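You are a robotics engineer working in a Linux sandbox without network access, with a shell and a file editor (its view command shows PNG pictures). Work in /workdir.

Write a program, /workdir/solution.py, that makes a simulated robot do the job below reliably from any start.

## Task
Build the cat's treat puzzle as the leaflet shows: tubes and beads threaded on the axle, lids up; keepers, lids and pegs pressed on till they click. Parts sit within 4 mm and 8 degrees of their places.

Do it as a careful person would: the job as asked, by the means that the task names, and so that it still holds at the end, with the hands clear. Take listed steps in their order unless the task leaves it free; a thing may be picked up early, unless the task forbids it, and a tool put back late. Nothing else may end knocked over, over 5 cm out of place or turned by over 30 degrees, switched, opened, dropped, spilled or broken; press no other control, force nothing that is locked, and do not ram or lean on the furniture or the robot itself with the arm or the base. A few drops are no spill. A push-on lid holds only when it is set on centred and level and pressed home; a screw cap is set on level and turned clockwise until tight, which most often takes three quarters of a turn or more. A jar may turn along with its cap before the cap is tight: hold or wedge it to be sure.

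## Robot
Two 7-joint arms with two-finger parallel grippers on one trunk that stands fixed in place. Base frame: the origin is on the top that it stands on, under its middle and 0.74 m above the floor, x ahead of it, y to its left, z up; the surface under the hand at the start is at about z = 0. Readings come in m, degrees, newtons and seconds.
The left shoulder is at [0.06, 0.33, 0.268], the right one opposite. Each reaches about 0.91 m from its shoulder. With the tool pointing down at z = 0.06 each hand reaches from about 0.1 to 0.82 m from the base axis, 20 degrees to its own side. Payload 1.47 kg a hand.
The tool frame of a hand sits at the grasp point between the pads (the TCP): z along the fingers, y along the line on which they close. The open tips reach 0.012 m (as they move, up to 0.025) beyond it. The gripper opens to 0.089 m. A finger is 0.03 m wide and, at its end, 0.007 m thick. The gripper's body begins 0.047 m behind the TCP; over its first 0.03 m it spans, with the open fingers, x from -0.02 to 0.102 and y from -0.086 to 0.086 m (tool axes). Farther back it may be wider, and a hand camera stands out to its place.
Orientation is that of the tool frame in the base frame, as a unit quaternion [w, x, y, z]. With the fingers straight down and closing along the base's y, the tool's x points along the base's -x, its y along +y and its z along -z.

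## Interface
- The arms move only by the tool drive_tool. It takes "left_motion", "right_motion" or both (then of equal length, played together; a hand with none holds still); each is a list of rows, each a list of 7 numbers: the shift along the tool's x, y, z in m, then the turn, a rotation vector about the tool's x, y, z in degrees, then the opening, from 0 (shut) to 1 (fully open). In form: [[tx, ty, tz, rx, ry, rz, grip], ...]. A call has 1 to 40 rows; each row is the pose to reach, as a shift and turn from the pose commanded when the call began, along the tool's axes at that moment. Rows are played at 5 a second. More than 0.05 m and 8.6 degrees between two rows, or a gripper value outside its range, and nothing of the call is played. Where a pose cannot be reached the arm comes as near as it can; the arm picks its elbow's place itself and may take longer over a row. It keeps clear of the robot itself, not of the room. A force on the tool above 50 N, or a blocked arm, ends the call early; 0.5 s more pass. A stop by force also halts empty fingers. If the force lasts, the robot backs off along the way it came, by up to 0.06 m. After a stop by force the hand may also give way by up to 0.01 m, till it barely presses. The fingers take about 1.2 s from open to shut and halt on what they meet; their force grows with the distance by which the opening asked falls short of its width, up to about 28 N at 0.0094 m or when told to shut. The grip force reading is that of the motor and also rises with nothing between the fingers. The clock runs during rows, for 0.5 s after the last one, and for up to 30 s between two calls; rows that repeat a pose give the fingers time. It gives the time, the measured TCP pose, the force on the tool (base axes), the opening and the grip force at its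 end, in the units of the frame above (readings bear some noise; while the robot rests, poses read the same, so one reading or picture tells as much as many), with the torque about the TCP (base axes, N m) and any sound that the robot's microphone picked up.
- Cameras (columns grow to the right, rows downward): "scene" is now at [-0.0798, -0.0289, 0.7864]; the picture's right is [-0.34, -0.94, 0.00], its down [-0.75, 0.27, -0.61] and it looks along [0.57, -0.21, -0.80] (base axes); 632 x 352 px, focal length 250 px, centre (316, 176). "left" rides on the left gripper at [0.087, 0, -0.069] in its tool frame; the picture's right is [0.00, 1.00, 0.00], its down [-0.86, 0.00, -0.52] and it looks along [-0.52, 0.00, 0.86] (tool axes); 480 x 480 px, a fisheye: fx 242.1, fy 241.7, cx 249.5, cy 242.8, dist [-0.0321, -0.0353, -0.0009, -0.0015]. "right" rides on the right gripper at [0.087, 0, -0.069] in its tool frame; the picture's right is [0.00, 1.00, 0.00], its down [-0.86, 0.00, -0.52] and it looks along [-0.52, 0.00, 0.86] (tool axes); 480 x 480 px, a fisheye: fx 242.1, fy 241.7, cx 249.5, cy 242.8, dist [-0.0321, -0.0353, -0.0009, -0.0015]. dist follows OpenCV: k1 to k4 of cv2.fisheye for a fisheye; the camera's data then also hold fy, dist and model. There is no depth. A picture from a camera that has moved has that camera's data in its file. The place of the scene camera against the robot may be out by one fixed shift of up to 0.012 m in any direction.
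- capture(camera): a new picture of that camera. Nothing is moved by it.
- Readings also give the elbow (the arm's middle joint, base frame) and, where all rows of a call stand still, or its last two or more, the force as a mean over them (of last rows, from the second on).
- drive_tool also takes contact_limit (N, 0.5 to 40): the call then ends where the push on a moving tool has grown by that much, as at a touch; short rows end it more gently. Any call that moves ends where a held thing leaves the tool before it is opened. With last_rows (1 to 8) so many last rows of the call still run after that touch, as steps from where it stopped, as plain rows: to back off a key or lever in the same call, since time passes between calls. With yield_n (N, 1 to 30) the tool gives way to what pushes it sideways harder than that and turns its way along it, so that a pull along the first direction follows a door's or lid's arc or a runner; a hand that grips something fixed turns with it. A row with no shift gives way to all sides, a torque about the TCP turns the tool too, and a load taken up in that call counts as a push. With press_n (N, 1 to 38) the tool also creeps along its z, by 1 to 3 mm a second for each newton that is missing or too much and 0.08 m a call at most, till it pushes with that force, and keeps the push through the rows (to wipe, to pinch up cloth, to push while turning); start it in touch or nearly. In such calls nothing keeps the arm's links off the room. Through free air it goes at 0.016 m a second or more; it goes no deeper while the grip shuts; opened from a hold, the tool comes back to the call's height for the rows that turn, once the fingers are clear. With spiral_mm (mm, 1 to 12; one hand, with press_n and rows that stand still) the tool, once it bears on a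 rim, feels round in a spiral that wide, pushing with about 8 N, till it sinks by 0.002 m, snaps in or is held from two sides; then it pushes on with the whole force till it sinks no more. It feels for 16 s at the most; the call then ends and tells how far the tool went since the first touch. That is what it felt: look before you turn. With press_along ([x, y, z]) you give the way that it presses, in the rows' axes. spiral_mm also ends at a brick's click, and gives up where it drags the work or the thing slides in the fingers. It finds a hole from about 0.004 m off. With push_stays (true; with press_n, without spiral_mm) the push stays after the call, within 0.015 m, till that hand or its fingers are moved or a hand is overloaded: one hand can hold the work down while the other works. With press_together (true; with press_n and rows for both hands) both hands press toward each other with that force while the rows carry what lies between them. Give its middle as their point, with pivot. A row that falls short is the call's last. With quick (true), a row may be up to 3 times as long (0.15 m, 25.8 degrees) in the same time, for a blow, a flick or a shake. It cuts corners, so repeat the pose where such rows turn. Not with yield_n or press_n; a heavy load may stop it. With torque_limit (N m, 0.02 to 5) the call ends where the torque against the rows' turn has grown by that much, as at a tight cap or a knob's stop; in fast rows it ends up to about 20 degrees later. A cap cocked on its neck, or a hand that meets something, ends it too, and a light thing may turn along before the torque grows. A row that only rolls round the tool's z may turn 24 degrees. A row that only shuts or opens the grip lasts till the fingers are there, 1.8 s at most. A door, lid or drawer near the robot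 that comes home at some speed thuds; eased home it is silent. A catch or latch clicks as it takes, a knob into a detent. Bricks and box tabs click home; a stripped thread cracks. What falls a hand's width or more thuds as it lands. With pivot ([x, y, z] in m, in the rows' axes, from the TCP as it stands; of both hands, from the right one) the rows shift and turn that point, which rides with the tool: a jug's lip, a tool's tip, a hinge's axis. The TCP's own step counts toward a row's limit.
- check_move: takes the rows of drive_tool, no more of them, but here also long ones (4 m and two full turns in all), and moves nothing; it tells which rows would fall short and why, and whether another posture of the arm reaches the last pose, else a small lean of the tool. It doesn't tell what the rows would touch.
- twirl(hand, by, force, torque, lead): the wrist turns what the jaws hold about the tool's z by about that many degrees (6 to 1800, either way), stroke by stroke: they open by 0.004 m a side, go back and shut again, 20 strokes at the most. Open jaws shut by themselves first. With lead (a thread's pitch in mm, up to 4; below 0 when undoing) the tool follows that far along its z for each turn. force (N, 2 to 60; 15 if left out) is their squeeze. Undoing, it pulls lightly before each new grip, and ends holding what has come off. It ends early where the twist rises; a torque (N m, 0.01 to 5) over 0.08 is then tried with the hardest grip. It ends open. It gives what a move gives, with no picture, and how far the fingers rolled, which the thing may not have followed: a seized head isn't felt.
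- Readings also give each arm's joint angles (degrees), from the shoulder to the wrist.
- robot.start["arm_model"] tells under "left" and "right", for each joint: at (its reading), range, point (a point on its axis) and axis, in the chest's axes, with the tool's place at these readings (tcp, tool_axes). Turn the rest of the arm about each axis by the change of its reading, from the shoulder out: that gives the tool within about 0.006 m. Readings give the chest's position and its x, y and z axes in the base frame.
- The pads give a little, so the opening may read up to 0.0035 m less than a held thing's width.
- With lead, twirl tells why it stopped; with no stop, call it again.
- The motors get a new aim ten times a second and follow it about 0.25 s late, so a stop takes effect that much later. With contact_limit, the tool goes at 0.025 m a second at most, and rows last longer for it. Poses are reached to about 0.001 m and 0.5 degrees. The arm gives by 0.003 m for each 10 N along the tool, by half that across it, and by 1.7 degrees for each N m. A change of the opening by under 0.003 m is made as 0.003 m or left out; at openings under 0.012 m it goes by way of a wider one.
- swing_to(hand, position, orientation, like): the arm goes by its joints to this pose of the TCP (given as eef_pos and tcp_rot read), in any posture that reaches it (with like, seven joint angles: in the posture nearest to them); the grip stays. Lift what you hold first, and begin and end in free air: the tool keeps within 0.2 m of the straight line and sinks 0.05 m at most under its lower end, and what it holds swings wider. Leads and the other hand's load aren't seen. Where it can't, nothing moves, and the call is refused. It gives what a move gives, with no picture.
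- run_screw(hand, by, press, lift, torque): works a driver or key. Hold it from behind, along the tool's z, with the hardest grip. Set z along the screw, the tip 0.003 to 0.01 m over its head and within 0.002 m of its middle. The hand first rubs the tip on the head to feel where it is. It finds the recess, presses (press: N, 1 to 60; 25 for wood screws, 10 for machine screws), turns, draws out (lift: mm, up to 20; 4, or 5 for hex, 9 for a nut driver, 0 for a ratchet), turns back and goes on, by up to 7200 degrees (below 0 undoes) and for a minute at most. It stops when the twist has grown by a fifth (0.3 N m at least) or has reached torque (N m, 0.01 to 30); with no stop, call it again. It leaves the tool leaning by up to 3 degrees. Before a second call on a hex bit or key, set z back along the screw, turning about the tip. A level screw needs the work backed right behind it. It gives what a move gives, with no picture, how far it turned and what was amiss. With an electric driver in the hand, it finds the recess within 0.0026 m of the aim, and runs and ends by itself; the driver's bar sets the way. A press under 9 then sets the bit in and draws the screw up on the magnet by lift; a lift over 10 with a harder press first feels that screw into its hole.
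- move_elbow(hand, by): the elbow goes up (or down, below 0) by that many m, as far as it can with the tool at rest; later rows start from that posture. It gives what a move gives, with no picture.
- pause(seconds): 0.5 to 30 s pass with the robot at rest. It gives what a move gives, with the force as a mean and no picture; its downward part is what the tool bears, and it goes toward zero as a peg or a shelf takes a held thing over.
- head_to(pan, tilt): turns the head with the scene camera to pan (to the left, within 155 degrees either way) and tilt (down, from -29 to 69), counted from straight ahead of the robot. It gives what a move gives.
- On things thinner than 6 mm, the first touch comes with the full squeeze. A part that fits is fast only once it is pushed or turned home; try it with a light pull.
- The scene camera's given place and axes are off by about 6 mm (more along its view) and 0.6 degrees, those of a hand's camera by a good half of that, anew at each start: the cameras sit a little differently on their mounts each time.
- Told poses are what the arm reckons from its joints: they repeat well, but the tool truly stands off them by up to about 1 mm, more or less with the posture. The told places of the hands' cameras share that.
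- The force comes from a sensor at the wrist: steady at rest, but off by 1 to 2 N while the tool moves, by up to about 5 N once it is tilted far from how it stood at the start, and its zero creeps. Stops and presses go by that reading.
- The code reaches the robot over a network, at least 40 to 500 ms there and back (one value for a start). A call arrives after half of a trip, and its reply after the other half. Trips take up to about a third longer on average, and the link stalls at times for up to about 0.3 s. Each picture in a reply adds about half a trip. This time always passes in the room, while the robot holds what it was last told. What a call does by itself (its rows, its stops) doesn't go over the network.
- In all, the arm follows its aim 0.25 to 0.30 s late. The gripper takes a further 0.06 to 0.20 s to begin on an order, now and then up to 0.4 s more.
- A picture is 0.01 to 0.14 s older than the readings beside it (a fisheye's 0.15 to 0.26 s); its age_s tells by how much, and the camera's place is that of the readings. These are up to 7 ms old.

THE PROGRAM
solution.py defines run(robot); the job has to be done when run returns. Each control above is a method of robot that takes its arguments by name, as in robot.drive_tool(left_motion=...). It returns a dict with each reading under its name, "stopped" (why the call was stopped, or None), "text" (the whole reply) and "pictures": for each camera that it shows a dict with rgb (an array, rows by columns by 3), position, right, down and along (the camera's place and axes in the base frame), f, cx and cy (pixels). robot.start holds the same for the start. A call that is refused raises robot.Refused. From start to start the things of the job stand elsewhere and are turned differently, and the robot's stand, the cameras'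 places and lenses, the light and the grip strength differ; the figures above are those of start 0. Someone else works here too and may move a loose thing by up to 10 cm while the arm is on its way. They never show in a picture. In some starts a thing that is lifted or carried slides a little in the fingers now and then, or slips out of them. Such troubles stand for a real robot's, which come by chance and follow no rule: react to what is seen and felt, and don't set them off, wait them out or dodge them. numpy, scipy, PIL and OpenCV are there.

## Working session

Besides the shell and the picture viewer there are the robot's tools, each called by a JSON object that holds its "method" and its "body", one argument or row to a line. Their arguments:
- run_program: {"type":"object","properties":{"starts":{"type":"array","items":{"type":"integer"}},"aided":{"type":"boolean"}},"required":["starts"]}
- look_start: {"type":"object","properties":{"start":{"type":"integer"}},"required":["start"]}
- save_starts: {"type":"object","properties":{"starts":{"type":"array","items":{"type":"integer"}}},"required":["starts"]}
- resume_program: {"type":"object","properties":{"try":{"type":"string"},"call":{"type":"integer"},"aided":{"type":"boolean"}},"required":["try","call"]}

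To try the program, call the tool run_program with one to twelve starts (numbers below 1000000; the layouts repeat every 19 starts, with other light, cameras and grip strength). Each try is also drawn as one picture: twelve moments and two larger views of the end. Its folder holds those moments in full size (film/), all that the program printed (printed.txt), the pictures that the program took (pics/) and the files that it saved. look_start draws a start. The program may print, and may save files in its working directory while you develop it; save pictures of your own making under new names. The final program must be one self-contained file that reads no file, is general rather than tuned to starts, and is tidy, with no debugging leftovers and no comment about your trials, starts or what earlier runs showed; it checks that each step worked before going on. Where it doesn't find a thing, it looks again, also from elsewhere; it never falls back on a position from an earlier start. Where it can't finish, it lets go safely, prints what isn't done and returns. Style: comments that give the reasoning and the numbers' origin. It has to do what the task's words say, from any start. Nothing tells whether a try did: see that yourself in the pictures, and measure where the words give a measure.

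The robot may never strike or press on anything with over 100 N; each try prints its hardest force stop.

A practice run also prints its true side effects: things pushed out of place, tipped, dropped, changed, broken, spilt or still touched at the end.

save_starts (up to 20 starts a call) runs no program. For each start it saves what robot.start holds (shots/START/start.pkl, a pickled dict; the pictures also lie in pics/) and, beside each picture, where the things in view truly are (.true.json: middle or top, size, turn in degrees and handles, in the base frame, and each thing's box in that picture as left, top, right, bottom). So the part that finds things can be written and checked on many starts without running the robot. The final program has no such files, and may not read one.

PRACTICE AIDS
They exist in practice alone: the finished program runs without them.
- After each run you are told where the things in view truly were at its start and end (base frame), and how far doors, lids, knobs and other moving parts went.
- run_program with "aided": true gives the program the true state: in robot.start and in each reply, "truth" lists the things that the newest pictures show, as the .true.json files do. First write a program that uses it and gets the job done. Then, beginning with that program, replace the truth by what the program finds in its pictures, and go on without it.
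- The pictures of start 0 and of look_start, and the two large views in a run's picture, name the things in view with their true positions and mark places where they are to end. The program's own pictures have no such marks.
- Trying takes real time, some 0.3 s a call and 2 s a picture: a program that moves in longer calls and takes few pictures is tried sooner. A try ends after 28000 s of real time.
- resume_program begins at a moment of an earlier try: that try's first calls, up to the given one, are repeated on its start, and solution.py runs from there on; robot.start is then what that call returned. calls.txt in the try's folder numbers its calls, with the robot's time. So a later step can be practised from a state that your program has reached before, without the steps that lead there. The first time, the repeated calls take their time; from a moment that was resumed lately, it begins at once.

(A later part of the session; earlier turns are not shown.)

```bash
cd /workdir/dev; sed -n 1,420p job.py
```

```text
# ---------------------------------------------------------------- the job

# Places on the base (mm), by the leaflet. The base's x runs along the axle, from the orange tube to the purple one.
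SOCKET, AXLE_HEIGHT, TUBE_PITCH = np.array([115.5, 50, 15]) * MM, 0.125, 0.076
STUDS = np.array([(-120, -68, 15), (-72, -36, 15), (-24, -68, 15), (24, -36, 15)]) * MM
RING = np.array([100, -52, 15]) * MM
# Where the hands search: the middle of the top, and its right and left thirds with the parts that lie there.
MIDDLE = np.array([0.53, -0.2, PLATE_TOP])
RIGHT_SIDE, RIGHT_KIT = np.array([0.54, -0.56, MAT]), [UPRIGHT] * 2 + [KEEPER] * 2 + [PEG] * 4 + [BEAD] * 2 + [CUP]
LEFT_SIDE, LEFT_KIT = np.array([0.55, 0.13, MAT]), [AXLE, PURPLE, GREEN, ORANGE] + [LID] * 3
# Bare wood that both hands reach, between the left mat and the robot.
BARE = np.array([0.29, 0.18, TOP])
TOUR = [np.array([x, y, MAT]) for x in (0.48, 0.66) for y in (-0.6, -0.33, -0.06, 0.2)] + [BARE]
# Distance, yaw and pitch of the views of the base from which each camera's mount is worked out.
CALIBRATION = {"right": [(0.28, 0, -25), (0.25, 90, -15), (0.2, 45, 15), (0.25, -80, -15), (0.18, 0, -20)],
               "left": [(0.28, 0, -20), (0.28, 80, 0), (0.2, 20, -10), (0.27, -100, -31), (0.25, -50, -35)]}
# Offsets in steps for feeling round an opening that was missed: the aim itself, then two rings.
FEEL = np.array([(0, 0)] + [(r * np.cos(a), r * np.sin(a)) for r in (1, 2) for a in np.arange(6 * r) * np.pi / (3 * r)])


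class Thing:
    """One of the kit's parts. home is where it was first found, seat its place on the base once it is there."""

    def __init__(self, part, pose):
        self.part, self.pose, self.known = part, pose, False
        self.home = self.seat = self.taken_from = None

    @property
    def skin(self):
        return self.pose * self.part.skin

    def holds(self, towards, pitches=None):
        """The hand's poses for taking it, in its own frame: first those at the first pitch and a heading near towards."""
        pitches = pitches or self.part.pitches
        options = sorted((abs(wrap(self.pose.yaw + yaw - towards)) + 4 * abs(pitch - pitches[0]), yaw, pitch)
                         for yaw in range(0, 360, min(self.part.period, 180) or 15) for pitch in pitches)
        return [self.part.hold(yaw, pitch) for _, yaw, pitch in options]


class Job:
    def __init__(self, robot):
        self.left = Hand(robot, "left", tool((0.42, 0.52, 0.3), 0))
        self.right = Hand(robot, "right", tool((0.48, -0.52, 0.28), 0))
        self.base = Thing(BASE, Pose(MIDDLE))
        self.kit = [Thing(part, Pose(RIGHT_SIDE)) for part in RIGHT_KIT] + [Thing(part, Pose(LEFT_SIDE)) for part in LEFT_KIT]
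        self.train = Thing(TRAIN, Pose(BARE))
        self.kit.append(self.train)
        self.threaded, self.tube_places = [], {}
        self.axle = self.loose(AXLE)[0]
        self.bench, self.spots = None, []
        # The left corner of the easel's foot; until it is measured, as far out as it could be.
        self.easel = 0.37, 0.06

    def loose(self, part):
        return [thing for thing in self.kit if thing.part.kind is part and not thing.seat and thing not in self.threaded]

    def other(self, hand):
        return self.left if hand is self.right else self.right

    def free_hands(self, thing):
        """The empty hands, the one nearer to thing first."""
        return sorted((hand for hand in (self.right, self.left) if not hand.load),
                      key=lambda hand: np.linalg.norm(hand.shoulder - thing.pose.p))

    # ------------------------------------------------------------ getting about

    def clutter(self, hand, without):
        """Points on the known things and their stands, on the other hand if it has to stay,
        and on the leaflet's easel and the basin that stand before the robot."""
        other = self.other(hand)
        # The easel leans back by 25 degrees and may stand askew by 7.
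        points = [[(min(self.easel[0] + 0.12 * along, 0.37) - 0.46 * z, self.easel[1] - along, z)
                   for along in np.arange(0, 0.52, 0.02) for z in np.arange(0, 0.29, 0.02)],
                  [(0.36, y, 0.1) for y in np.arange(-0.76, -0.44, 0.02)]]
        points += [thing.skin for thing in [self.base] + self.kit if thing.known and thing is not without]
        points += [thing.home * solid.skin for thing in self.kit if thing.home for solid in STANDS.get(thing.part.kind, ())]
        points += [other.pose * solid.skin for solid in other.shape() if other.load]
        return np.vstack(points)

    def workable(self, p):
        return (0.05 if p[1] > self.easel[1] + 0.02 else self.easel[0] - 0.01) < p[0] < 0.85

    @staticmethod
    def clearance(solids, poses, points):
        near = [pose.inverse() * points[np.linalg.norm(points - pose.p, axis=1) < 0.28] for pose in poses]
        near = np.vstack(near + [[(1, 1, 1)]])
        return min(solid.distance(near).min() for solid in solids)

    def route(self, hand, goal):
        """Stations on the way to goal, 15 mm above all that lies under it. A load is kept low, so that it can't fall
        far: its way bends round what is tall, and the hand turns early or late. An empty hand goes straight,
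        and higher than any part could be that was moved meanwhile."""
        start, load = hand.pose, hand.load
        chord = (goal.p - start.p) * (1, 1, 0)
        turns = [pose.R for pose in [start] + hand.path(start, goal, np.inf)]
        strides = int(np.linalg.norm(chord) / (0.027 if load else 0.04)) + 1
        count = strides + len(turns) - 1 if load else max(strides + 1, len(turns))
        line, lane = np.linspace(start.p, goal.p, count), 0.01 * np.cross(Z, unit(chord + 1e-9))
        held = hand.in_hand * load.part.skin if load else np.zeros((1, 3))
        body = thinned(np.vstack([solid.skin for solid in hand.shape()] + [held]), 0.01)
        relief = Relief(self.clutter(hand, load), PLATE_TOP)

        def lowest(places, R):
            return relief.depth(places[..., None, :] * (1, 1, 0) + body @ R.T).max(-1) + 0.015

        def risk(places, R):
            """How far it would fall. Being over another part, or near the top's far edge or the easel, adds to that."""
            beneath = relief.depth(places * (1, 1, 0) + R @ held.mean(0) * (1, 1, 0))
            return lowest(places, R) + (held @ R[2]).min() + 2 * beneath + 2 * np.maximum(abs(places[:, 0] - 0.53) - 0.12, 0)

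        def stations(offsets, turned):
            places = line + np.convolve(offsets, (0.25, 0.5, 0.25), "full")[1:-1, None] * lane
            places[[0, -1]] = start.p, goal.p
            z = np.array([lowest(p, R) for p, R in zip(places, turned)])
            z = np.maximum(z, np.r_[start.p[2], np.zeros(count - 2), goal.p[2]] if load else np.maximum(line[:, 2], 0.18))
            # It climbs at 45 degrees and is up a stride early, as the arm cuts corners.
            gone = np.cumsum(np.linalg.norm(np.diff(places[:, :2], axis=0, prepend=places[:1, :2]), axis=1))
            z = (z - np.maximum(abs(gone - gone[:, None]) - 0.03, 0)).max(1)
            return [Pose([*p[:2], height], R) for p, height, R in zip(places, z, turned)]
        options = [(np.inf, np.zeros(count), [turns[k] for k in np.linspace(0.5, len(turns) - 0.5, count).astype(int)])]
        for lead in np.unique(np.linspace(0, strides - 1, 5).astype(int)) if load else ():
            turned = [turns[k] for k in np.clip(np.arange(count) - lead, 0, len(turns) - 1)]
            lanes = np.arange(-22, 23)[:, None] * lane
            offsets, cost = cheapest_lanes(np.array([risk(p + lanes, R) for p, R in zip(line, turned)]))
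            options.append((cost, offsets, turned))
        for _, offsets, turned in sorted(options, key=lambda option: option[0]):
            way = stations(offsets, turned)
            if all(hand.reaches(pose) for pose in way[2:-2:3]):
                break
        return [hand.nearest(pose) for pose in way[:1] + way + way[-1:]]

    def travel(self, hand, goal):
        other = self.other(hand)
        if not other.load and goal is not hand.rest and np.linalg.norm(other.pose.p - other.rest.p) > 0.02:
            self.travel(other, other.rest)
        if hand.twisted and not hand.load:
            hand.straighten()
        if len(hand.path(hand.pose.shifted((goal.p - hand.pose.p) * Z), goal, 0.02)) > 1:
            if not hand.follow(self.route(hand, goal)) or hand.twisted and not hand.load:
                hand.straighten()
                if not hand.follow(self.route(hand, goal)):
                    raise Mishap(f"the {hand.side} arm fell short")
        if not hand.is_at(goal, 0.002):
            hand.move(goal)
        hand.raise_elbow()

    def look(self, hand, pose=None):
        if pose:
            self.travel(hand, pose)
        hand.calm()
        view = hand.picture()
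        view.screens += [(thing.part.solids, thing.pose, thing.part.patches) for thing in self.kit
                         if thing.known and np.linalg.norm((thing.pose.p - view.eye.p)[:2]) < 0.25]
        return view

    def overlook(self, hand, at, distance):
        """A view from straight above, with the fingers wide open and so out of the picture's middle."""
        if not hand.load:
            hand.opening = FULL_OPENING
        at = np.array([max(at[0], 0.4 if at[1] < self.easel[1] + 0.08 else 0.28), at[1], at[2]])
        x, y, _ = at - hand.shoulder
        pose, points = hand.nearest(looking(at, distance, np.degrees(np.arctan2(y, x)))), self.clutter(hand, hand.load)
        while pose.p[2] < 0.3 and self.clearance(hand.shape(), [pose], points) < 0.02:
            pose = hand.nearest(pose.shifted(0.02 * Z))
        return self.look(hand, pose)

    # ------------------------------------------------------------ finding things

    def seek_base(self, hand):
        """Its outline can't tell which way round it stands; its sockets are on the side of the robot."""
        shapes = [standing((0, 0, TOP), yaw) for yaw in range(0, 180, 6)]
        for aside, distance in ((0, 0.34), (0.06 * X, 0.38), (0.1 * Y, 0.38), (-0.1 * Y, 0.38)):
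            view = self.overlook(hand, self.base.pose.p + aside, distance)
            for guess in search(BASE.patches[0], [view], self.base.pose.p, 0.2, shapes, 2):
                pose, match = refine(BASE.patches, [view], guess, (20, 20, 5, 0, 0, 8), reaches=(12, 5, 2))
                if match > 0.6:
                    return self.put_base(pose)
        raise Mishap("the base is not to be seen")

    def put_base(self, pose):
        self.base.pose, self.base.known = standing([*pose.p[:2], TOP], pose.yaw), True
        for thing in self.kit:
            if thing.seat:
                thing.pose = self.base.pose * thing.seat

    def check_base(self, hand, view):
        """Bring the base's place up to date. Returns how far it has moved."""
        before = self.base.pose
        pose, match = refine(BASE.patches, [view], before, (5, 5, 0, 0, 0, 3))
        if match < 0.65:
            self.seek_base(hand)
            return np.inf
        self.put_base(pose)
        return np.linalg.norm(self.base.pose * SOCKET - before * SOCKET)

    def calibrate(self, hand):
        """The camera sits some 4 mm and 0.4 degrees off its told place; only the true one makes all views agree."""
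        self.seek_base(hand)
        at = self.base.pose.p + PLATE_TOP * Z + (0.05 * Y if hand is self.left else 0)
        views = [self.look(hand, hand.nearest(looking(at, *sight))) for sight in CALIBRATION[hand.side]]

        def arrange(u):
            hand.mount[:] = u[:6] * np.repeat([0.004, 0.007], 3)
            pose = self.base.pose.nudged(np.r_[u[6:9] * (0.01, 0.01, 0.001), 0, 0, u[9] * 0.05])
            return [(BASE.patches[0], view, pose) for view in views] + [(OPEN_FINGERS, view, view.hand) for view in views]
        u, _ = fit(arrange, 10, (14, 8, 4, 2))
        pose = arrange(u)[0][2]
        if min(refine(BASE.patches, [view], pose, (0.1, 0, 0, 0, 0, 0), reaches=(2,))[1] for view in views) < 0.5:
            hand.mount[:] = 0
            raise Mishap("the views of the base don't agree")
        self.put_base(pose)

    def identify(self, thing, views, around, radius, attitudes):
        """Take thing to be the best fit whose place no other thing takes up. A hole or hollow
        that is seen as well counts for more than a bare outline that fits a little better."""
        others = [other for other in self.kit if other.known and other is not thing]
        count = 3 + sum(other.part.kind is thing.part.kind for other in others)

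        def vacant(part, pose):
            core = pose * (0.7 * part.skin + 0.3 * part.skin.mean(0))
            return all(self.clearance(other.part.solids, [other.pose], core) > 0 for other in others)
        fits = [(match + 0.1 * len(part.patches), part, pose)
                for part in attitudes for pose, match in part.find(views, around, radius, count)
                if match > 0.7 and self.workable(pose.p) and vacant(part, pose)]
        thing.known = bool(fits)
        if fits:
            _, thing.part, thing.pose = max(fits, key=lambda fitted: fitted[0])
            thing.home = thing.home or thing.pose

    def survey(self, hand, around, things):
        """Find the things in pairs of views from above; as long as one is missing, from other sides and then all
        over the top. One that was found before has since been moved or dropped, and may have fallen over."""
        tour = sorted(TOUR, key=lambda middle: np.linalg.norm(middle - around))
        pairs = [(around, Y), (around, X), *((middle, X + Y) for middle in tour), (around, X - Y)]
        for middle, way in pairs:
            missing = [thing for thing in things if not thing.known]
            if missing:
                views = [self.overlook(hand, middle + side * 0.06 * unit(way), 0.33) for side in (-1, 1)]
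            for thing in missing:
                self.identify(thing, views, middle, 0.24, thing.part.kind.attitudes if thing.home else [thing.part])
        missing = [thing.part.name for thing in things if not thing.known]
        if missing:
            raise Mishap("not found: " + ", ".join(missing))

    def examine(self, thing):
        """Which way up it rests shows only from close by."""
        at, thing.known = np.r_[thing.pose.p[:2], MAT], True
        views = [self.overlook(self.free_hands(thing)[0], at + side * 0.05 * Y, 0.21) for side in (-1, 1)]
        for view in views:
            view.screens = [screen for screen in view.screens if screen[1] is not thing.pose]
        self.identify(thing, views, at, 0.03, thing.part.kind.attitudes)
        if not thing.known:
            raise Mishap(f"the {thing.part.name} is not where it seemed to be")

    def find_again(self, thing):
        if not thing.known:
            self.survey(self.free_hands(thing)[0], np.r_[thing.pose.p[:2], MAT], [thing])
            self.examine(thing)

    def lay_out_bench(self):
        """The line on which the axle is threaded: its tip at the bench's origin, the rest along x. It runs aslant,
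        so that the right wrist stays in front of the easel, and leaves room for the last tube at the top's left edge."""
        view = self.overlook(self.left, BARE, 0.36)
        steps, lanes = np.arange(0, 0.3, 0.002), np.arange(-0.04, 0.041, 0.01)

        def bare(way):
            places = BARE + steps[:, None] * way + lanes[:, None, None] * np.cross(Z, way)
            return np.median(steps[np.argmax(WOOD(view.sample(view.project(places))) < 0.5, axis=1)])
        left, right, ahead = bare(Y), bare(-Y), bare(X)
        if left + right < 0.33 or ahead < 0.05:
            raise Mishap("no room to thread the axle")
        self.bench = standing(BARE + (min(ahead - 0.085, 0.05), left - 0.19, 0), 100)
        end = BARE[1] - right
        foot = np.array([[(x, end - y, TOP) for x in np.arange(0.38, 0.28, -0.002)] for y in (0.01, 0.02, 0.03)])
        white = np.median(whiteness(view.sample(view.project(foot))), 0)
        self.easel = foot[0, np.argmax(white > white.max() - 0.7), 0] + 0.003, end + 0.005
        # Level places for setting a part down: on the bench, and wherever one stood at first.
        self.spots = [self.bench * (x, y, 0) for x in np.arange(-0.06, 0.13, 0.03) for y in (0, 0.03)]
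        self.spots += [thing.home.p for thing in self.kit if thing.home and thing.part not in STANDS]

    # ------------------------------------------------------------ taking and leaving

    def room(self, hand, pose, opening, points):
        """How much room the hand has on its way down to pose; none at all if that is out of reach."""
        if not (hand.reaches(pose) and hand.reaches(pose.shifted(0.12 * Z))):
            return -np.inf
        return self.clearance(hand.shape(opening), [pose.shifted(z * Z) for z in (0, 0.02, 0.04, 0.06)], points)

    def grasp(self, hand, thing, holds):
        """Room, hold and opening: the first of the holds that has 3 mm of room, or else the one with the most."""
        points, plans = self.clutter(hand, thing), []
        for hold in holds:
            for opening in thing.part.width + np.array([0.018, 0.009]):
                plans.append((self.room(hand, thing.pose * hold, opening, points), hold, opening))
                if plans[-1][0] > 0.003:
                    return plans[-1]
        return max(plans, key=lambda plan: plan[0])

    def pick(self, hand, thing, holds):
        """Hover over thing and look, until it is seen where the hand is about to take it; then close on it."""
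        part = thing.part
        for _ in range(3):
            room, hold, hand.opening = self.grasp(hand, thing, holds)
            if room == -np.inf:
                break
            pose = thing.pose * hold
            rise = thing.skin[:, 2].max() + 0.03 - (pose * fingertips(part.width))[:, 2].min()
            seen, match = part.check(self.look(hand, pose.shifted(rise * Z)), thing.pose)
            if match < 0.55:
                break
            moved, thing.pose = np.linalg.norm(seen.p - thing.pose.p), seen
            if moved < 0.008:
                return self.close_on(hand, thing, seen * hold)
        thing.known = False
        raise Mishap(f"the {part.name} is not where it seemed to be, or out of reach")

    def close_on(self, hand, thing, pose):
        part, opening = thing.part, hand.opening
        thing.known = False
        hand.move(pose.shifted((hand.pose.p[2] - pose.p[2] - 0.015) * Z))
        if hand.touch(pose, step=0.005) > 0.003:
            raise Mishap(f"the fingers met something on the way down to the {part.name}")
        hand.grip(0)
        if abs(hand.width - part.width) > 0.004:
            hand.grip(opening)
            raise Mishap(f"the fingers didn't close on the {part.name}")
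        # The fingers centre the part between them and square it up.
        yaw = heading(hand.pose)
        if part.period == 360 and abs(wrap(thing.pose.yaw - yaw)) > 90:
            yaw += 180
        held = hand.pose.inverse() * standing(thing.pose.p, yaw)
        hand.load, hand.in_hand, hand.clicked = thing, Pose(held.p * (1, 0, 1), held.R), False
        thing.known = True
        if not thing.seat:
            thing.taken_from = hand.pose * hand.in_hand

    def take_by(self, hand, thing, holds):
        """Pick thing up by one of the holds. If none is free, it is first moved, by whichever hand gets at it."""
        if self.grasp(hand, thing, holds)[0] < 0.003:
            for carrier in self.free_hands(thing):
                plain = thing.holds(0, (0, -15, -30, -40))
                if self.grasp(carrier, thing, plain)[0] > 0.003:
                    self.pick(carrier, thing, plain)
                    self.set_down(carrier, self.free_spot(carrier, (hand, holds[0])))
                    break
        self.pick(hand, thing, holds)

    def stand_up(self, thing):
        """Find thing if it is lost, and if it has fallen over, bring it back on its foot by quarter turns.
        Lying, its ends may look alike, so the look afterwards may well find it on its head."""
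        self.find_again(thing)
        for _ in range(6):
            part, hand = thing.part, self.free_hands(thing)[0]
            if not part.righted:
                return
            self.take_by(hand, thing, part.turning_holds())
            thing.part, hand.in_hand = part.righted, hand.in_hand * part.tip
            thing.taken_from = self.free_spot(hand)
            self.set_down(hand, thing.taken_from)
            if not thing.part.righted:
                self.examine(thing)
        raise Mishap(f"the {thing.part.name} doesn't stay on its foot")

    def take(self, hand, thing, towards, pitches=None):
        self.stand_up(thing)
        self.take_by(hand, thing, thing.holds(towards, pitches))

    def check_load(self, hand, view):
        """A load may slide down in the fingers; believe it where that fits the picture clearly better."""
        load = hand.load
        frame = standing(hand.pose.p, heading(hand.pose))
        fits = [refine(load.part.patches, [view], load.pose.shifted(-drop * Z), (0.3, 0.3, 0.5, 0, 0.5, 0), frame, (3, 2))
                for drop in np.arange(0, 0.035, 0.002)]
        pose, match = max(fits, key=lambda fitted: fitted[1])
        if match > max(0.5, fits[0][1] + 0.2):
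            load.pose, hand.in_hand = pose, hand.pose.inverse() * pose

    def holding(self, hand, pose):
        """The hand's pose that puts its load at pose."""
        return pose * hand.in_hand.inverse()

    def let_go(self, hand, spare=0.018):
        thing, hand.load = hand.load, None
        hand.grip(thing.part.width + spare)
        rise = thing.skin[:, 2].max() + 0.03 - (hand.pose * fingertips(thing.part.width))[:, 2].min()
        hand.move(hand.pose.shifted(rise * Z), step=0.02)

    def set_down(self, hand, pose):
        goal = self.holding(hand, pose)
        self.travel(hand, goal.shifted(0.04 * Z))
        hand.touch(goal.shifted(-0.004 * Z))
        hand.load.pose = Pose([*hand.load.pose.p[:2], pose.p[2]], pose.R)
        self.let_go(hand)

    def free_spot(self, hand, *takers):
        """The nearest place with 15 mm of room for the load, for the hand that sets it down,
        and for the takers: (hand, hold) pairs that are to pick it up there."""
        thing, users = hand.load, [(hand, hand.in_hand.inverse()), *takers]
        points, opening = self.clutter(hand, thing), thing.part.width + 0.018
        best = -np.inf, thing.taken_from
        for spot in sorted(self.spots, key=lambda spot: np.linalg.norm(spot - thing.pose.p)):
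            poses = [standing(spot, yaw) for yaw in range(0, 360, 20)]
            for pose in sorted(poses, key=lambda pose: sum(abs(user.roll(pose * hold)) ** 2 for user, hold in users)):
                room = self.clearance(thing.part.solids, [pose, pose.shifted(0.04 * Z)], points)
                for user, hold in users:
                    if room > best[0]:
                        room = min(room, self.room(user, pose * hold, opening, points))
                if room > 0.015:
                    return pose
                best = max(best, (room, pose), key=lambda option: option[0])
        return best[1]

    # ------------------------------------------------------------ fitting parts to the base

    def carry_over(self, seat, gap):
        """Bring the right hand's load to gap above its seat, wherever the base is by then."""
        hand = self.right
        for _ in range(4):
```

```bash
cd /workdir/dev; sed -n 420,810p job.py
```

```text
        for _ in range(4):
            self.travel(hand, self.holding(hand, self.base.pose * seat).shifted((gap + 0.03) * Z))
            view = self.look(hand)
            self.check_load(hand, view)
            if self.check_base(hand, view) < 0.005:
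                return
        raise Mishap("the base's place stays in doubt")

    def above(self, seat):
        return self.right.load.pose.p[2] - (self.base.pose * seat).p[2]

    def lower(self, seat, gap, snug):
        """Put the load into its seat, whose rim is gap higher. It is in once it gets within snug,
        which in a deep seat allows for a slide in the fingers that doesn't show."""
        hand = self.right
        self.carry_over(seat, gap)
        for offset in FEEL[:7]:
            aim = self.holding(hand, self.base.pose * seat).shifted(np.r_[offset * 0.0018, 0])
            # The arm overshoots by half a millimetre the way it goes, so the last stages all go straight down.
            hand.move(aim.shifted((gap + 0.02) * Z), step=0.01)
            hand.touch(aim.shifted(-0.006 * Z), step=0.0025)
            if self.above(seat) > snug:
                self.check_load(hand, self.look(hand))
            if snug < self.above(seat) < gap - 0.004:
                self.press(9, self.above(seat))
            if self.above(seat) < snug:
                return
            hand.move(hand.pose.shifted((gap + 0.004 - self.above(seat)) * Z), step=0.005)
        raise Mishap(f"the {hand.load.part.name} doesn't go in")

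    def press(self, force, depth):
        """Push down until a click, at most with this force and this far."""
        hand = self.right
        start, idle = hand.pose, hand.force
        inward = unit((hand.shoulder - start.p) * (1, 1, 0))
        for _ in range(18):
            push, sunk = hand.force - idle, start.p[2] - hand.pose.p[2]
            if hand.clicked or push[2] > force or sunk > depth or hand.reply["stopped"] and push[2] > 15:
                break
            # Under load the arm gives outwards by 0.4 of what it gives upwards; what is left is steered out.
            astray = 0.6 * (start.p - hand.pose.p) + 0.12 * MM * push
            lean = Rotation.from_matrix(start.R @ hand.pose.R.T).as_rotvec(degrees=True)
            shift = astray * (1, 1, 0) + 0.0022 * (0.35 * inward * (push[2] > 2) - Z)
            hand.steer(Pose(hand.aim.p + shift, turn(lean, 0.6) @ hand.aim.R))
        hand.steer(hand.pose)

    def click_home(self, thing, seat, gap, snug):
        """Set the load on its seat and press it till it clicks: in the grip as far as friction holds, then with
        shut fingers. One that doesn't click sits askew, and is taken off again."""
        hand = self.right
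        self.lower(seat, gap, snug)
        self.press(37, self.above(seat) + 0.001)
        self.settle(thing, seat)
        if not hand.clicked:
            hand.grip(0)
            top = tool(thing.pose.p + (thing.part.height + fingertips(0)[0, 2]) * Z, heading(hand.pose))
            hand.move(top.shifted((snug + 0.012) * Z), step=0.01)
            hand.touch(top.shifted(-0.002 * Z), step=0.002)
            self.press(42, snug + 0.003)
            hand.move(top.shifted(0.04 * Z), step=0.02)
        if not hand.clicked:
            try:
                self.pick(hand, thing, thing.holds(heading(hand.pose), (0,)))
            finally:
                thing.seat = None
            raise Mishap(f"the {thing.part.name} didn't click")

    def settle(self, thing, seat):
        thing.seat, thing.pose = seat, self.base.pose * seat
        self.let_go(self.right, spare=0.014)

    def confirm(self, thing):
        view = self.look(self.right)
        self.check_base(self.right, view)
        pose, match = thing.part.check(view, thing.pose)
        if match < 0.4 or np.linalg.norm(pose.p - thing.pose.p) > 0.004:
            thing.seat, thing.known = None, False
            raise Mishap(f"the {thing.part.name} doesn't sit in its place")

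    def pocket_side(self, thing):
        """+1 if the upright's pocket opens towards its y. From above, the pocket is at least
        a third darker than its back wall; where neither side is, the upright stands on its head."""
        pose = self.right.nearest(looking(thing.pose.p + UPRIGHT.height * Z, 0.16, wrap(thing.pose.yaw, 180)))
        view = self.look(self.right, pose)
        pose, match = UPRIGHT.check(view, thing.pose)
        thing.known = match > 0.55
        if not thing.known:
            raise Mishap("the upright is not where it seemed to be")
        thing.pose = pose
        line = np.array([(x, y, 128) for x in range(-3, 4) for y in np.arange(4.5, 8, 0.5)]) * MM
        shade = [darkness(view.sample(view.project(pose * (line * (1, side, 1))))).mean() for side in (1, -1)]
        if abs(shade[0] - shade[1]) < 0.2:
            thing.part, thing.pose = UPENDED, standing(pose.p, pose.yaw + 90)
            raise Mishap("the upright stands on its head")
        return 1 if shade[0] > shade[1] else -1

    def fit_upright(self):
        thing = max(self.loose(UPRIGHT), key=lambda thing: thing.home.p[0])
        self.stand_up(thing)
        thing.pose = standing(thing.pose.p, wrap(thing.pose.yaw, 180))
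        # It goes in with its y along the base's x, so one with the pocket towards y belongs at the base's -x end.
        end = -self.pocket_side(thing)
        if any(other.part is UPRIGHT and other.seat and other.seat.p[0] * end > 0 for other in self.kit):
            end, thing.pose = -end, standing(thing.pose.p, thing.pose.yaw + 180)
        self.take_by(self.right, thing, [UPRIGHT.hold(0, pitch) for pitch in UPRIGHT.pitches])
        seat = standing(SOCKET * (end, 1, 1), -90)
        self.lower(seat, 0.026, 0.01)
        self.settle(thing, seat)
        self.confirm(thing)

    def fit_keeper(self, end):
        thing = self.loose(KEEPER)[0]
        self.take(self.right, thing, 90)
        self.click_home(thing, standing(SOCKET * (end, 1, 0) + 0.1363 * Z), 0.007, 0.004)

    def fit_lid(self, part):
        thing = min(self.loose(LID), key=lambda thing: np.linalg.norm(thing.pose.p - self.right.shoulder))
        self.take(self.right, thing, 90, pitches=(0,))
        self.click_home(thing, self.train.seat.shifted((self.tube_places[part], 0, 0.0814)), 0.007, 0.004)

    def fit_peg(self, stud):
        thing = self.loose(PEG)[0]
        self.take(self.right, thing, 0)
        self.click_home(thing, standing(stud, -90), 0.01, 0.0085)

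    def fit_cup(self):
        thing = self.loose(CUP)[0]
        self.take(self.right, thing, 0)
        seat = standing(RING, -90)
        self.lower(seat, 0.007, 0.003)
        self.settle(thing, seat)
        self.confirm(thing)

    # ------------------------------------------------------------ threading

    def axle_tip(self):
        return self.axle.pose * AXLE_TIP

    def sight_axle(self):
        """From either side of the bench's line, measure the last part on the axle, and the axle itself,
        which can only slide and swivel in the left hand's grip."""
        if not self.left.load:
            raise Mishap("the left hand has lost the axle")
        tip = self.axle_tip()
        views = [self.look(self.right, looking(tip * (-0.04, side, 0), 0.19, self.bench.yaw)) for side in (0.03, -0.07)]
        for thing in self.threaded[-1:]:
            # A bead hangs on the axle and rides along with it, so it is looked for further on as well.
            pose, match = max((refine(thing.part.patches, views, thing.pose.shifted(slid * tip.R[:, 0]),
                                      (4, 4, 0, 0, 0, 6), reaches=(9, 4, 2)) for slid in (0, -0.016, -0.033, 0.016)),
                              key=lambda fitted: fitted[1])
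            if match < 0.35:
                raise Mishap(f"the {thing.part.name} is not to be seen on the axle")
            thing.pose, thing.known = pose, True
        pose, match = refine(AXLE.patches, views, self.axle.pose, (4, 0.5, 0.3, 0, 0.6, 1),
                             Pose(self.left.pose.p, tip.R), reaches=(12, 6, 3, 2))
        if match < 0.5:
            raise Mishap("the axle's tip is not to be seen")
        self.axle.pose, self.left.in_hand = pose, self.left.pose.inverse() * pose

    def cradle_axle(self):
        """Only from its cradles can the axle be taken by its very end, so one that lies elsewhere is laid back first."""
        axle = self.axle
        self.survey(self.left, axle.pose.p, [axle])
        ends = axle.home.inverse() * axle.pose * np.array([(-0.07, 0, 0), (0.07, 0, 0)])
        if abs(ends[:, 1]).max() > 0.004 or abs(ends[:, 0].mean()) > 0.03:
            axle.part = STRAY_AXLE
            self.pick(self.left, axle, axle.holds(0))
            self.set_down(self.left, axle.home.shifted(AXLE.line - STRAY_AXLE.line))
        axle.part, axle.pose = AXLE, standing([*axle.pose.p[:2], MAT], axle.pose.yaw)

    def present_axle(self):
        """The left hand holds the axle by its last 24 mm, just above the tubes' bores. Its tip starts 2 mm higher,
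        since it droops in the grip until it rests in the first tube."""
        left, line = self.left, self.bench * Pose(HUB + 0.0026 * Z, turn(Y, 0.5)) * AXLE_TIP.inverse()
        if not left.load:
            self.cradle_axle()
            self.pick(left, self.axle, self.axle.holds(0))
            left.move(left.pose.shifted(0.03 * Z), step=0.008)
        self.travel(left, self.holding(left, line))
        self.sight_axle()
        left.move(self.holding(left, line), step=0.003)

    def thread(self, free):
        """Push the right hand's load on until free of the axle shows behind it."""
        hand, thing, tip = self.right, self.right.load, self.axle_tip()
        bore, length = BORES[thing.part]
        way, rise = tip.R[:, 0], tip.R[2, 0]

        def at(depth, offset=(0, 0)):
            """The hand's pose with the load's front this far on."""
            middle = tip * (depth - length / 2, *offset)
            middle[2] = max(tip.p[2] + offset[1] + rise * max(depth - length / 2, 0), bore.p[2] + 0.0003)
            return self.holding(hand, standing(middle, tip.yaw) * bore.inverse())
        self.travel(hand, at(-0.018))
        self.check_load(hand, self.look(hand))
        hand.move(at(-0.011), step=0.003)
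        hand.move(at(-0.004), step=0.003)
        idle = hand.force
        # Pressing and sliding at once would drag the tip along, so each try is a straight peck.
        for offset in FEEL * 0.0018:
            hand.steer(at(-0.003, offset))
            for depth in (0.002, 0.0045, 0.007):
                hand.steer(at(depth, offset))
                blocked = (idle - hand.force) @ way > 3
                if blocked:
                    hand.steer(at(-0.003, offset))
                    break
            if not blocked:
                break
        else:
            raise Mishap(f"the {thing.part.name} doesn't go on the axle")
        for depth in np.linspace(0.007, length + free, int((length + free) / 0.008) + 1)[1:]:
            push = tip.R.T @ (hand.force - idle)
            if push[0] < -10:
                break
            offset = offset + 0.25 * MM * push[1:]
            hand.steer(at(depth, offset))
        hand.steer(hand.pose)
        self.let_go(hand, spare=0.012)
        self.threaded.append(thing)
        # It has shoved the others along.
        front = -np.inf
        for ahead in self.threaded[::-1]:
            bore, length = BORES[ahead.part]
            back = (tip.inverse() * (ahead.pose * bore.p))[0] - length / 2
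            ahead.pose = ahead.pose.shifted(max(0, front - back) * self.bench.R[:, 0])
            front = max(front, back) + length
        if thing.part in TUBES:
            thing.pose = standing([*thing.pose.p[:2], TOP], tip.yaw)

    def thread_tube(self, part, free):
        """The tube is first stood on the bench, in line with the axle and 22 mm short of its tip."""
        thing, ready = self.loose(part)[0], self.bench * Pose((-0.05, 0, 0))
        self.stand_up(thing)
        if np.linalg.norm(thing.pose.p - ready.p) > 0.012 or abs(wrap(thing.pose.yaw - ready.yaw, 180)) > 15:
            hand = self.right if self.left.load else self.left
            self.take(hand, thing, ready.yaw, (0, -15, -30, -40))
            self.set_down(hand, ready)
        if not self.threaded:
            self.present_axle()
        self.sight_axle()
        self.pick(self.right, thing, thing.holds(ready.yaw, (-20,))[:1])
        self.right.move(self.right.pose.shifted(0.002 * Z))
        self.thread(free)

    def thread_bead(self):
        """Taken with the hand leaning by 45 degrees one way and held leaning the other way, its bore lies level."""
        self.sight_axle()
        self.take(self.right, self.loose(BEAD)[0], 0)
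        self.thread(0.026)

    def advance_axle(self):
        """Push the axle 33 mm further through its parts, to make room for the last tube."""
        self.bench = self.bench * Pose((-0.033, 0, 0))
        self.left.move(self.left.pose.shifted(-0.033 * self.bench.R[:, 0]), step=0.003)

    def centre_axle(self):
        """The parts take 206 of the axle's 235 mm. The right hand holds them back while the left one
        shifts its grip and pushes the axle on until 14.5 mm stand out at either end."""
        left, last, along = self.left, self.threaded[-1], self.bench.R[:, 0]

        def lacking():
            return 0.0145 + 0.028 - (self.axle_tip().inverse() * last.pose.p)[0]
        self.pick(self.right, last, last.holds(self.bench.yaw, (-20,))[:1])
        by, left.load = lacking(), None
        left.grip(0.02)
        left.move(left.pose.shifted(max(by, 0) * along), step=0.004)
        left.grip(0)
        left.load, left.in_hand = self.axle, left.pose.inverse() * self.axle.pose
        left.move(left.pose.shifted(-by * along), step=0.003)
        self.let_go(self.right, spare=0.012)
        self.sight_axle()
        if abs(lacking()) > 0.002:
            raise Mishap("the axle doesn't stand out evenly")

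    def free_axle(self):
        """From here on the axle and its parts count as one."""
        left, away = self.left, 0.015 * self.bench.R[:, 0]
        self.train.pose = self.train.home = standing([*self.axle.pose.p[:2], TOP], self.axle_tip().yaw)
        self.train.known = True
        for thing in self.threaded + [self.axle]:
            thing.known = False
        left.load = None
        left.grip(0.03)
        left.move(left.pose.shifted(away), left.pose.shifted(away + 0.1 * Z), step=0.02)

    def hang_axle(self):
        seat = Pose(SOCKET[1] * Y + (AXLE_HEIGHT - 0.0005) * Z - HUB)
        self.take(self.right, self.train, self.bench.yaw)
        self.lower(seat, 0.024, 0.01)
        self.settle(self.train, seat)
        self.confirm(self.train)

    def space_tubes(self):
        """Measure where the tubes hang, and slide the one that is furthest from its place until all are within 2 mm."""
        hand, train = self.right, self.train
        for _ in range(5):
            view = self.look(hand, looking(train.pose * (HUB - 0.03 * Y), 0.2, self.base.pose.yaw - 90))
            self.check_base(hand, view)
            for (part, place), patch in zip(TUBES.items(), TRAIN.patches):
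                pose, match = refine([patch], [view], train.pose, (4, 0.5, 0.5, 3, 0, 0), train.pose * Pose(HUB))
                if match < 0.4:
                    raise Mishap(f"the {part.name} is not to be seen on the axle")
                self.tube_places[part] = 0.075 * place + (train.pose.inverse() * (pose * HUB))[0]
            part = max(TUBES, key=lambda part: abs(TUBES[part] * TUBE_PITCH - self.tube_places[part]))
            by = TUBES[part] * TUBE_PITCH - self.tube_places[part]
            if abs(by) < 0.002:
                return
            thing = Thing(part, train.pose * Pose(self.tube_places[part] * X))
            grasp, hand.opening = tool(thing.pose.p + 0.075 * Z, self.base.pose.yaw), 0.058
            self.travel(hand, grasp.shifted(0.06 * Z))
            self.close_on(hand, thing, grasp)
            hand.steer(hand.aim.shifted(by * self.base.pose.R[:, 0]))
            self.let_go(hand)
        raise Mishap("the tubes don't stay in their places")

    # ------------------------------------------------------------ the leaflet's steps

    def put_back(self, hand):
        """Take the hand clear of what it was doing. What it has to set down for that is looked at afresh."""
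        thing = hand.load
        if thing is self.axle and self.threaded:
            # Pushed on until its middle lies between the tubes, it stays balanced on them.
            middle = np.mean([tube.pose.p for tube in self.threaded if tube.part in TUBES], 0)
            hand.move(hand.pose.shifted(self.bench.R[:, 0] * ((middle - thing.pose.p) @ self.bench.R[:, 0])), step=0.004)
            return self.free_axle()
        if thing in self.threaded:
            return self.let_go(hand, spare=0.012)
        if hand.pose.p[2] < 0.22:
            hand.follow([hand.pose.shifted(0.05 * Z)], step=0.01)
        if thing:
            self.set_down(hand, thing.taken_from)
            thing.known = False

    def retire(self):
        for hand in self.right, self.left:
            self.put_back(hand)
            self.travel(hand, hand.rest)

    def attempt(self, step, *args):
        """Whether the step worked within six goes. Each starts with empty hands, but for the axle being threaded."""
        for again in range(6):
            try:
                for hand in (self.right, self.left) if again else ():
                    if not (hand.load and hand.load.part is AXLE):
                        self.put_back(hand)
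                step(*args)
                return True
            except (Mishap, self.right.robot.Refused) as mishap:
                print(f"{step.__name__}: {mishap}")
        return False

    def set_out(self, hand, around, things):
        if not hand.mount.any():
            self.calibrate(hand)
        self.survey(hand, around, things)

    def steps(self):
        """The work in the leaflet's order. The axle is threaded from the purple end, so that orange ends up at its tip."""
        return [("finding the parts on the right", self.set_out, self.right, RIGHT_SIDE, self.kit[:len(RIGHT_KIT)]),
                ("finding the parts on the left", self.set_out, self.left, LEFT_SIDE, self.kit[len(RIGHT_KIT):-1]),
                ("finding room to thread", self.lay_out_bench),
                ("first upright", self.fit_upright),
                ("second upright", self.fit_upright),
                ("purple tube", self.thread_tube, PURPLE, 0.045),
                ("first bead", self.thread_bead),
                ("green tube", self.thread_tube, GREEN, 0.045),
                ("second bead", self.thread_bead),
                ("pushing the axle on", self.advance_axle),
                ("orange tube", self.thread_tube, ORANGE, 0.003),
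                ("centring the axle", self.centre_axle),
                ("letting go of the axle", self.free_axle),
                ("hanging the axle", self.hang_axle),
                ("spacing the tubes", self.space_tubes),
                ("first keeper", self.fit_keeper, -1),
                ("second keeper", self.fit_keeper, 1),
                *((f"lid on the {part.name}", self.fit_lid, part) for part in (ORANGE, GREEN, PURPLE)),
                *((f"peg {number}", self.fit_peg, stud) for number, stud in enumerate(STUDS, 1)),
                ("cup", self.fit_cup)]


def run(robot):
    job = Job(robot)
    for hand in job.left, job.right:
        job.attempt(hand.swing, hand.rest)
    steps = job.steps()
    while steps and job.attempt(*steps[0][1:]):
        steps.pop(0)
    if not job.attempt(job.retire):
        print("The hands are not clear.")
    print("Not done: " + ", ".join(step[0] for step in steps) if steps else "The puzzle is built.")
```

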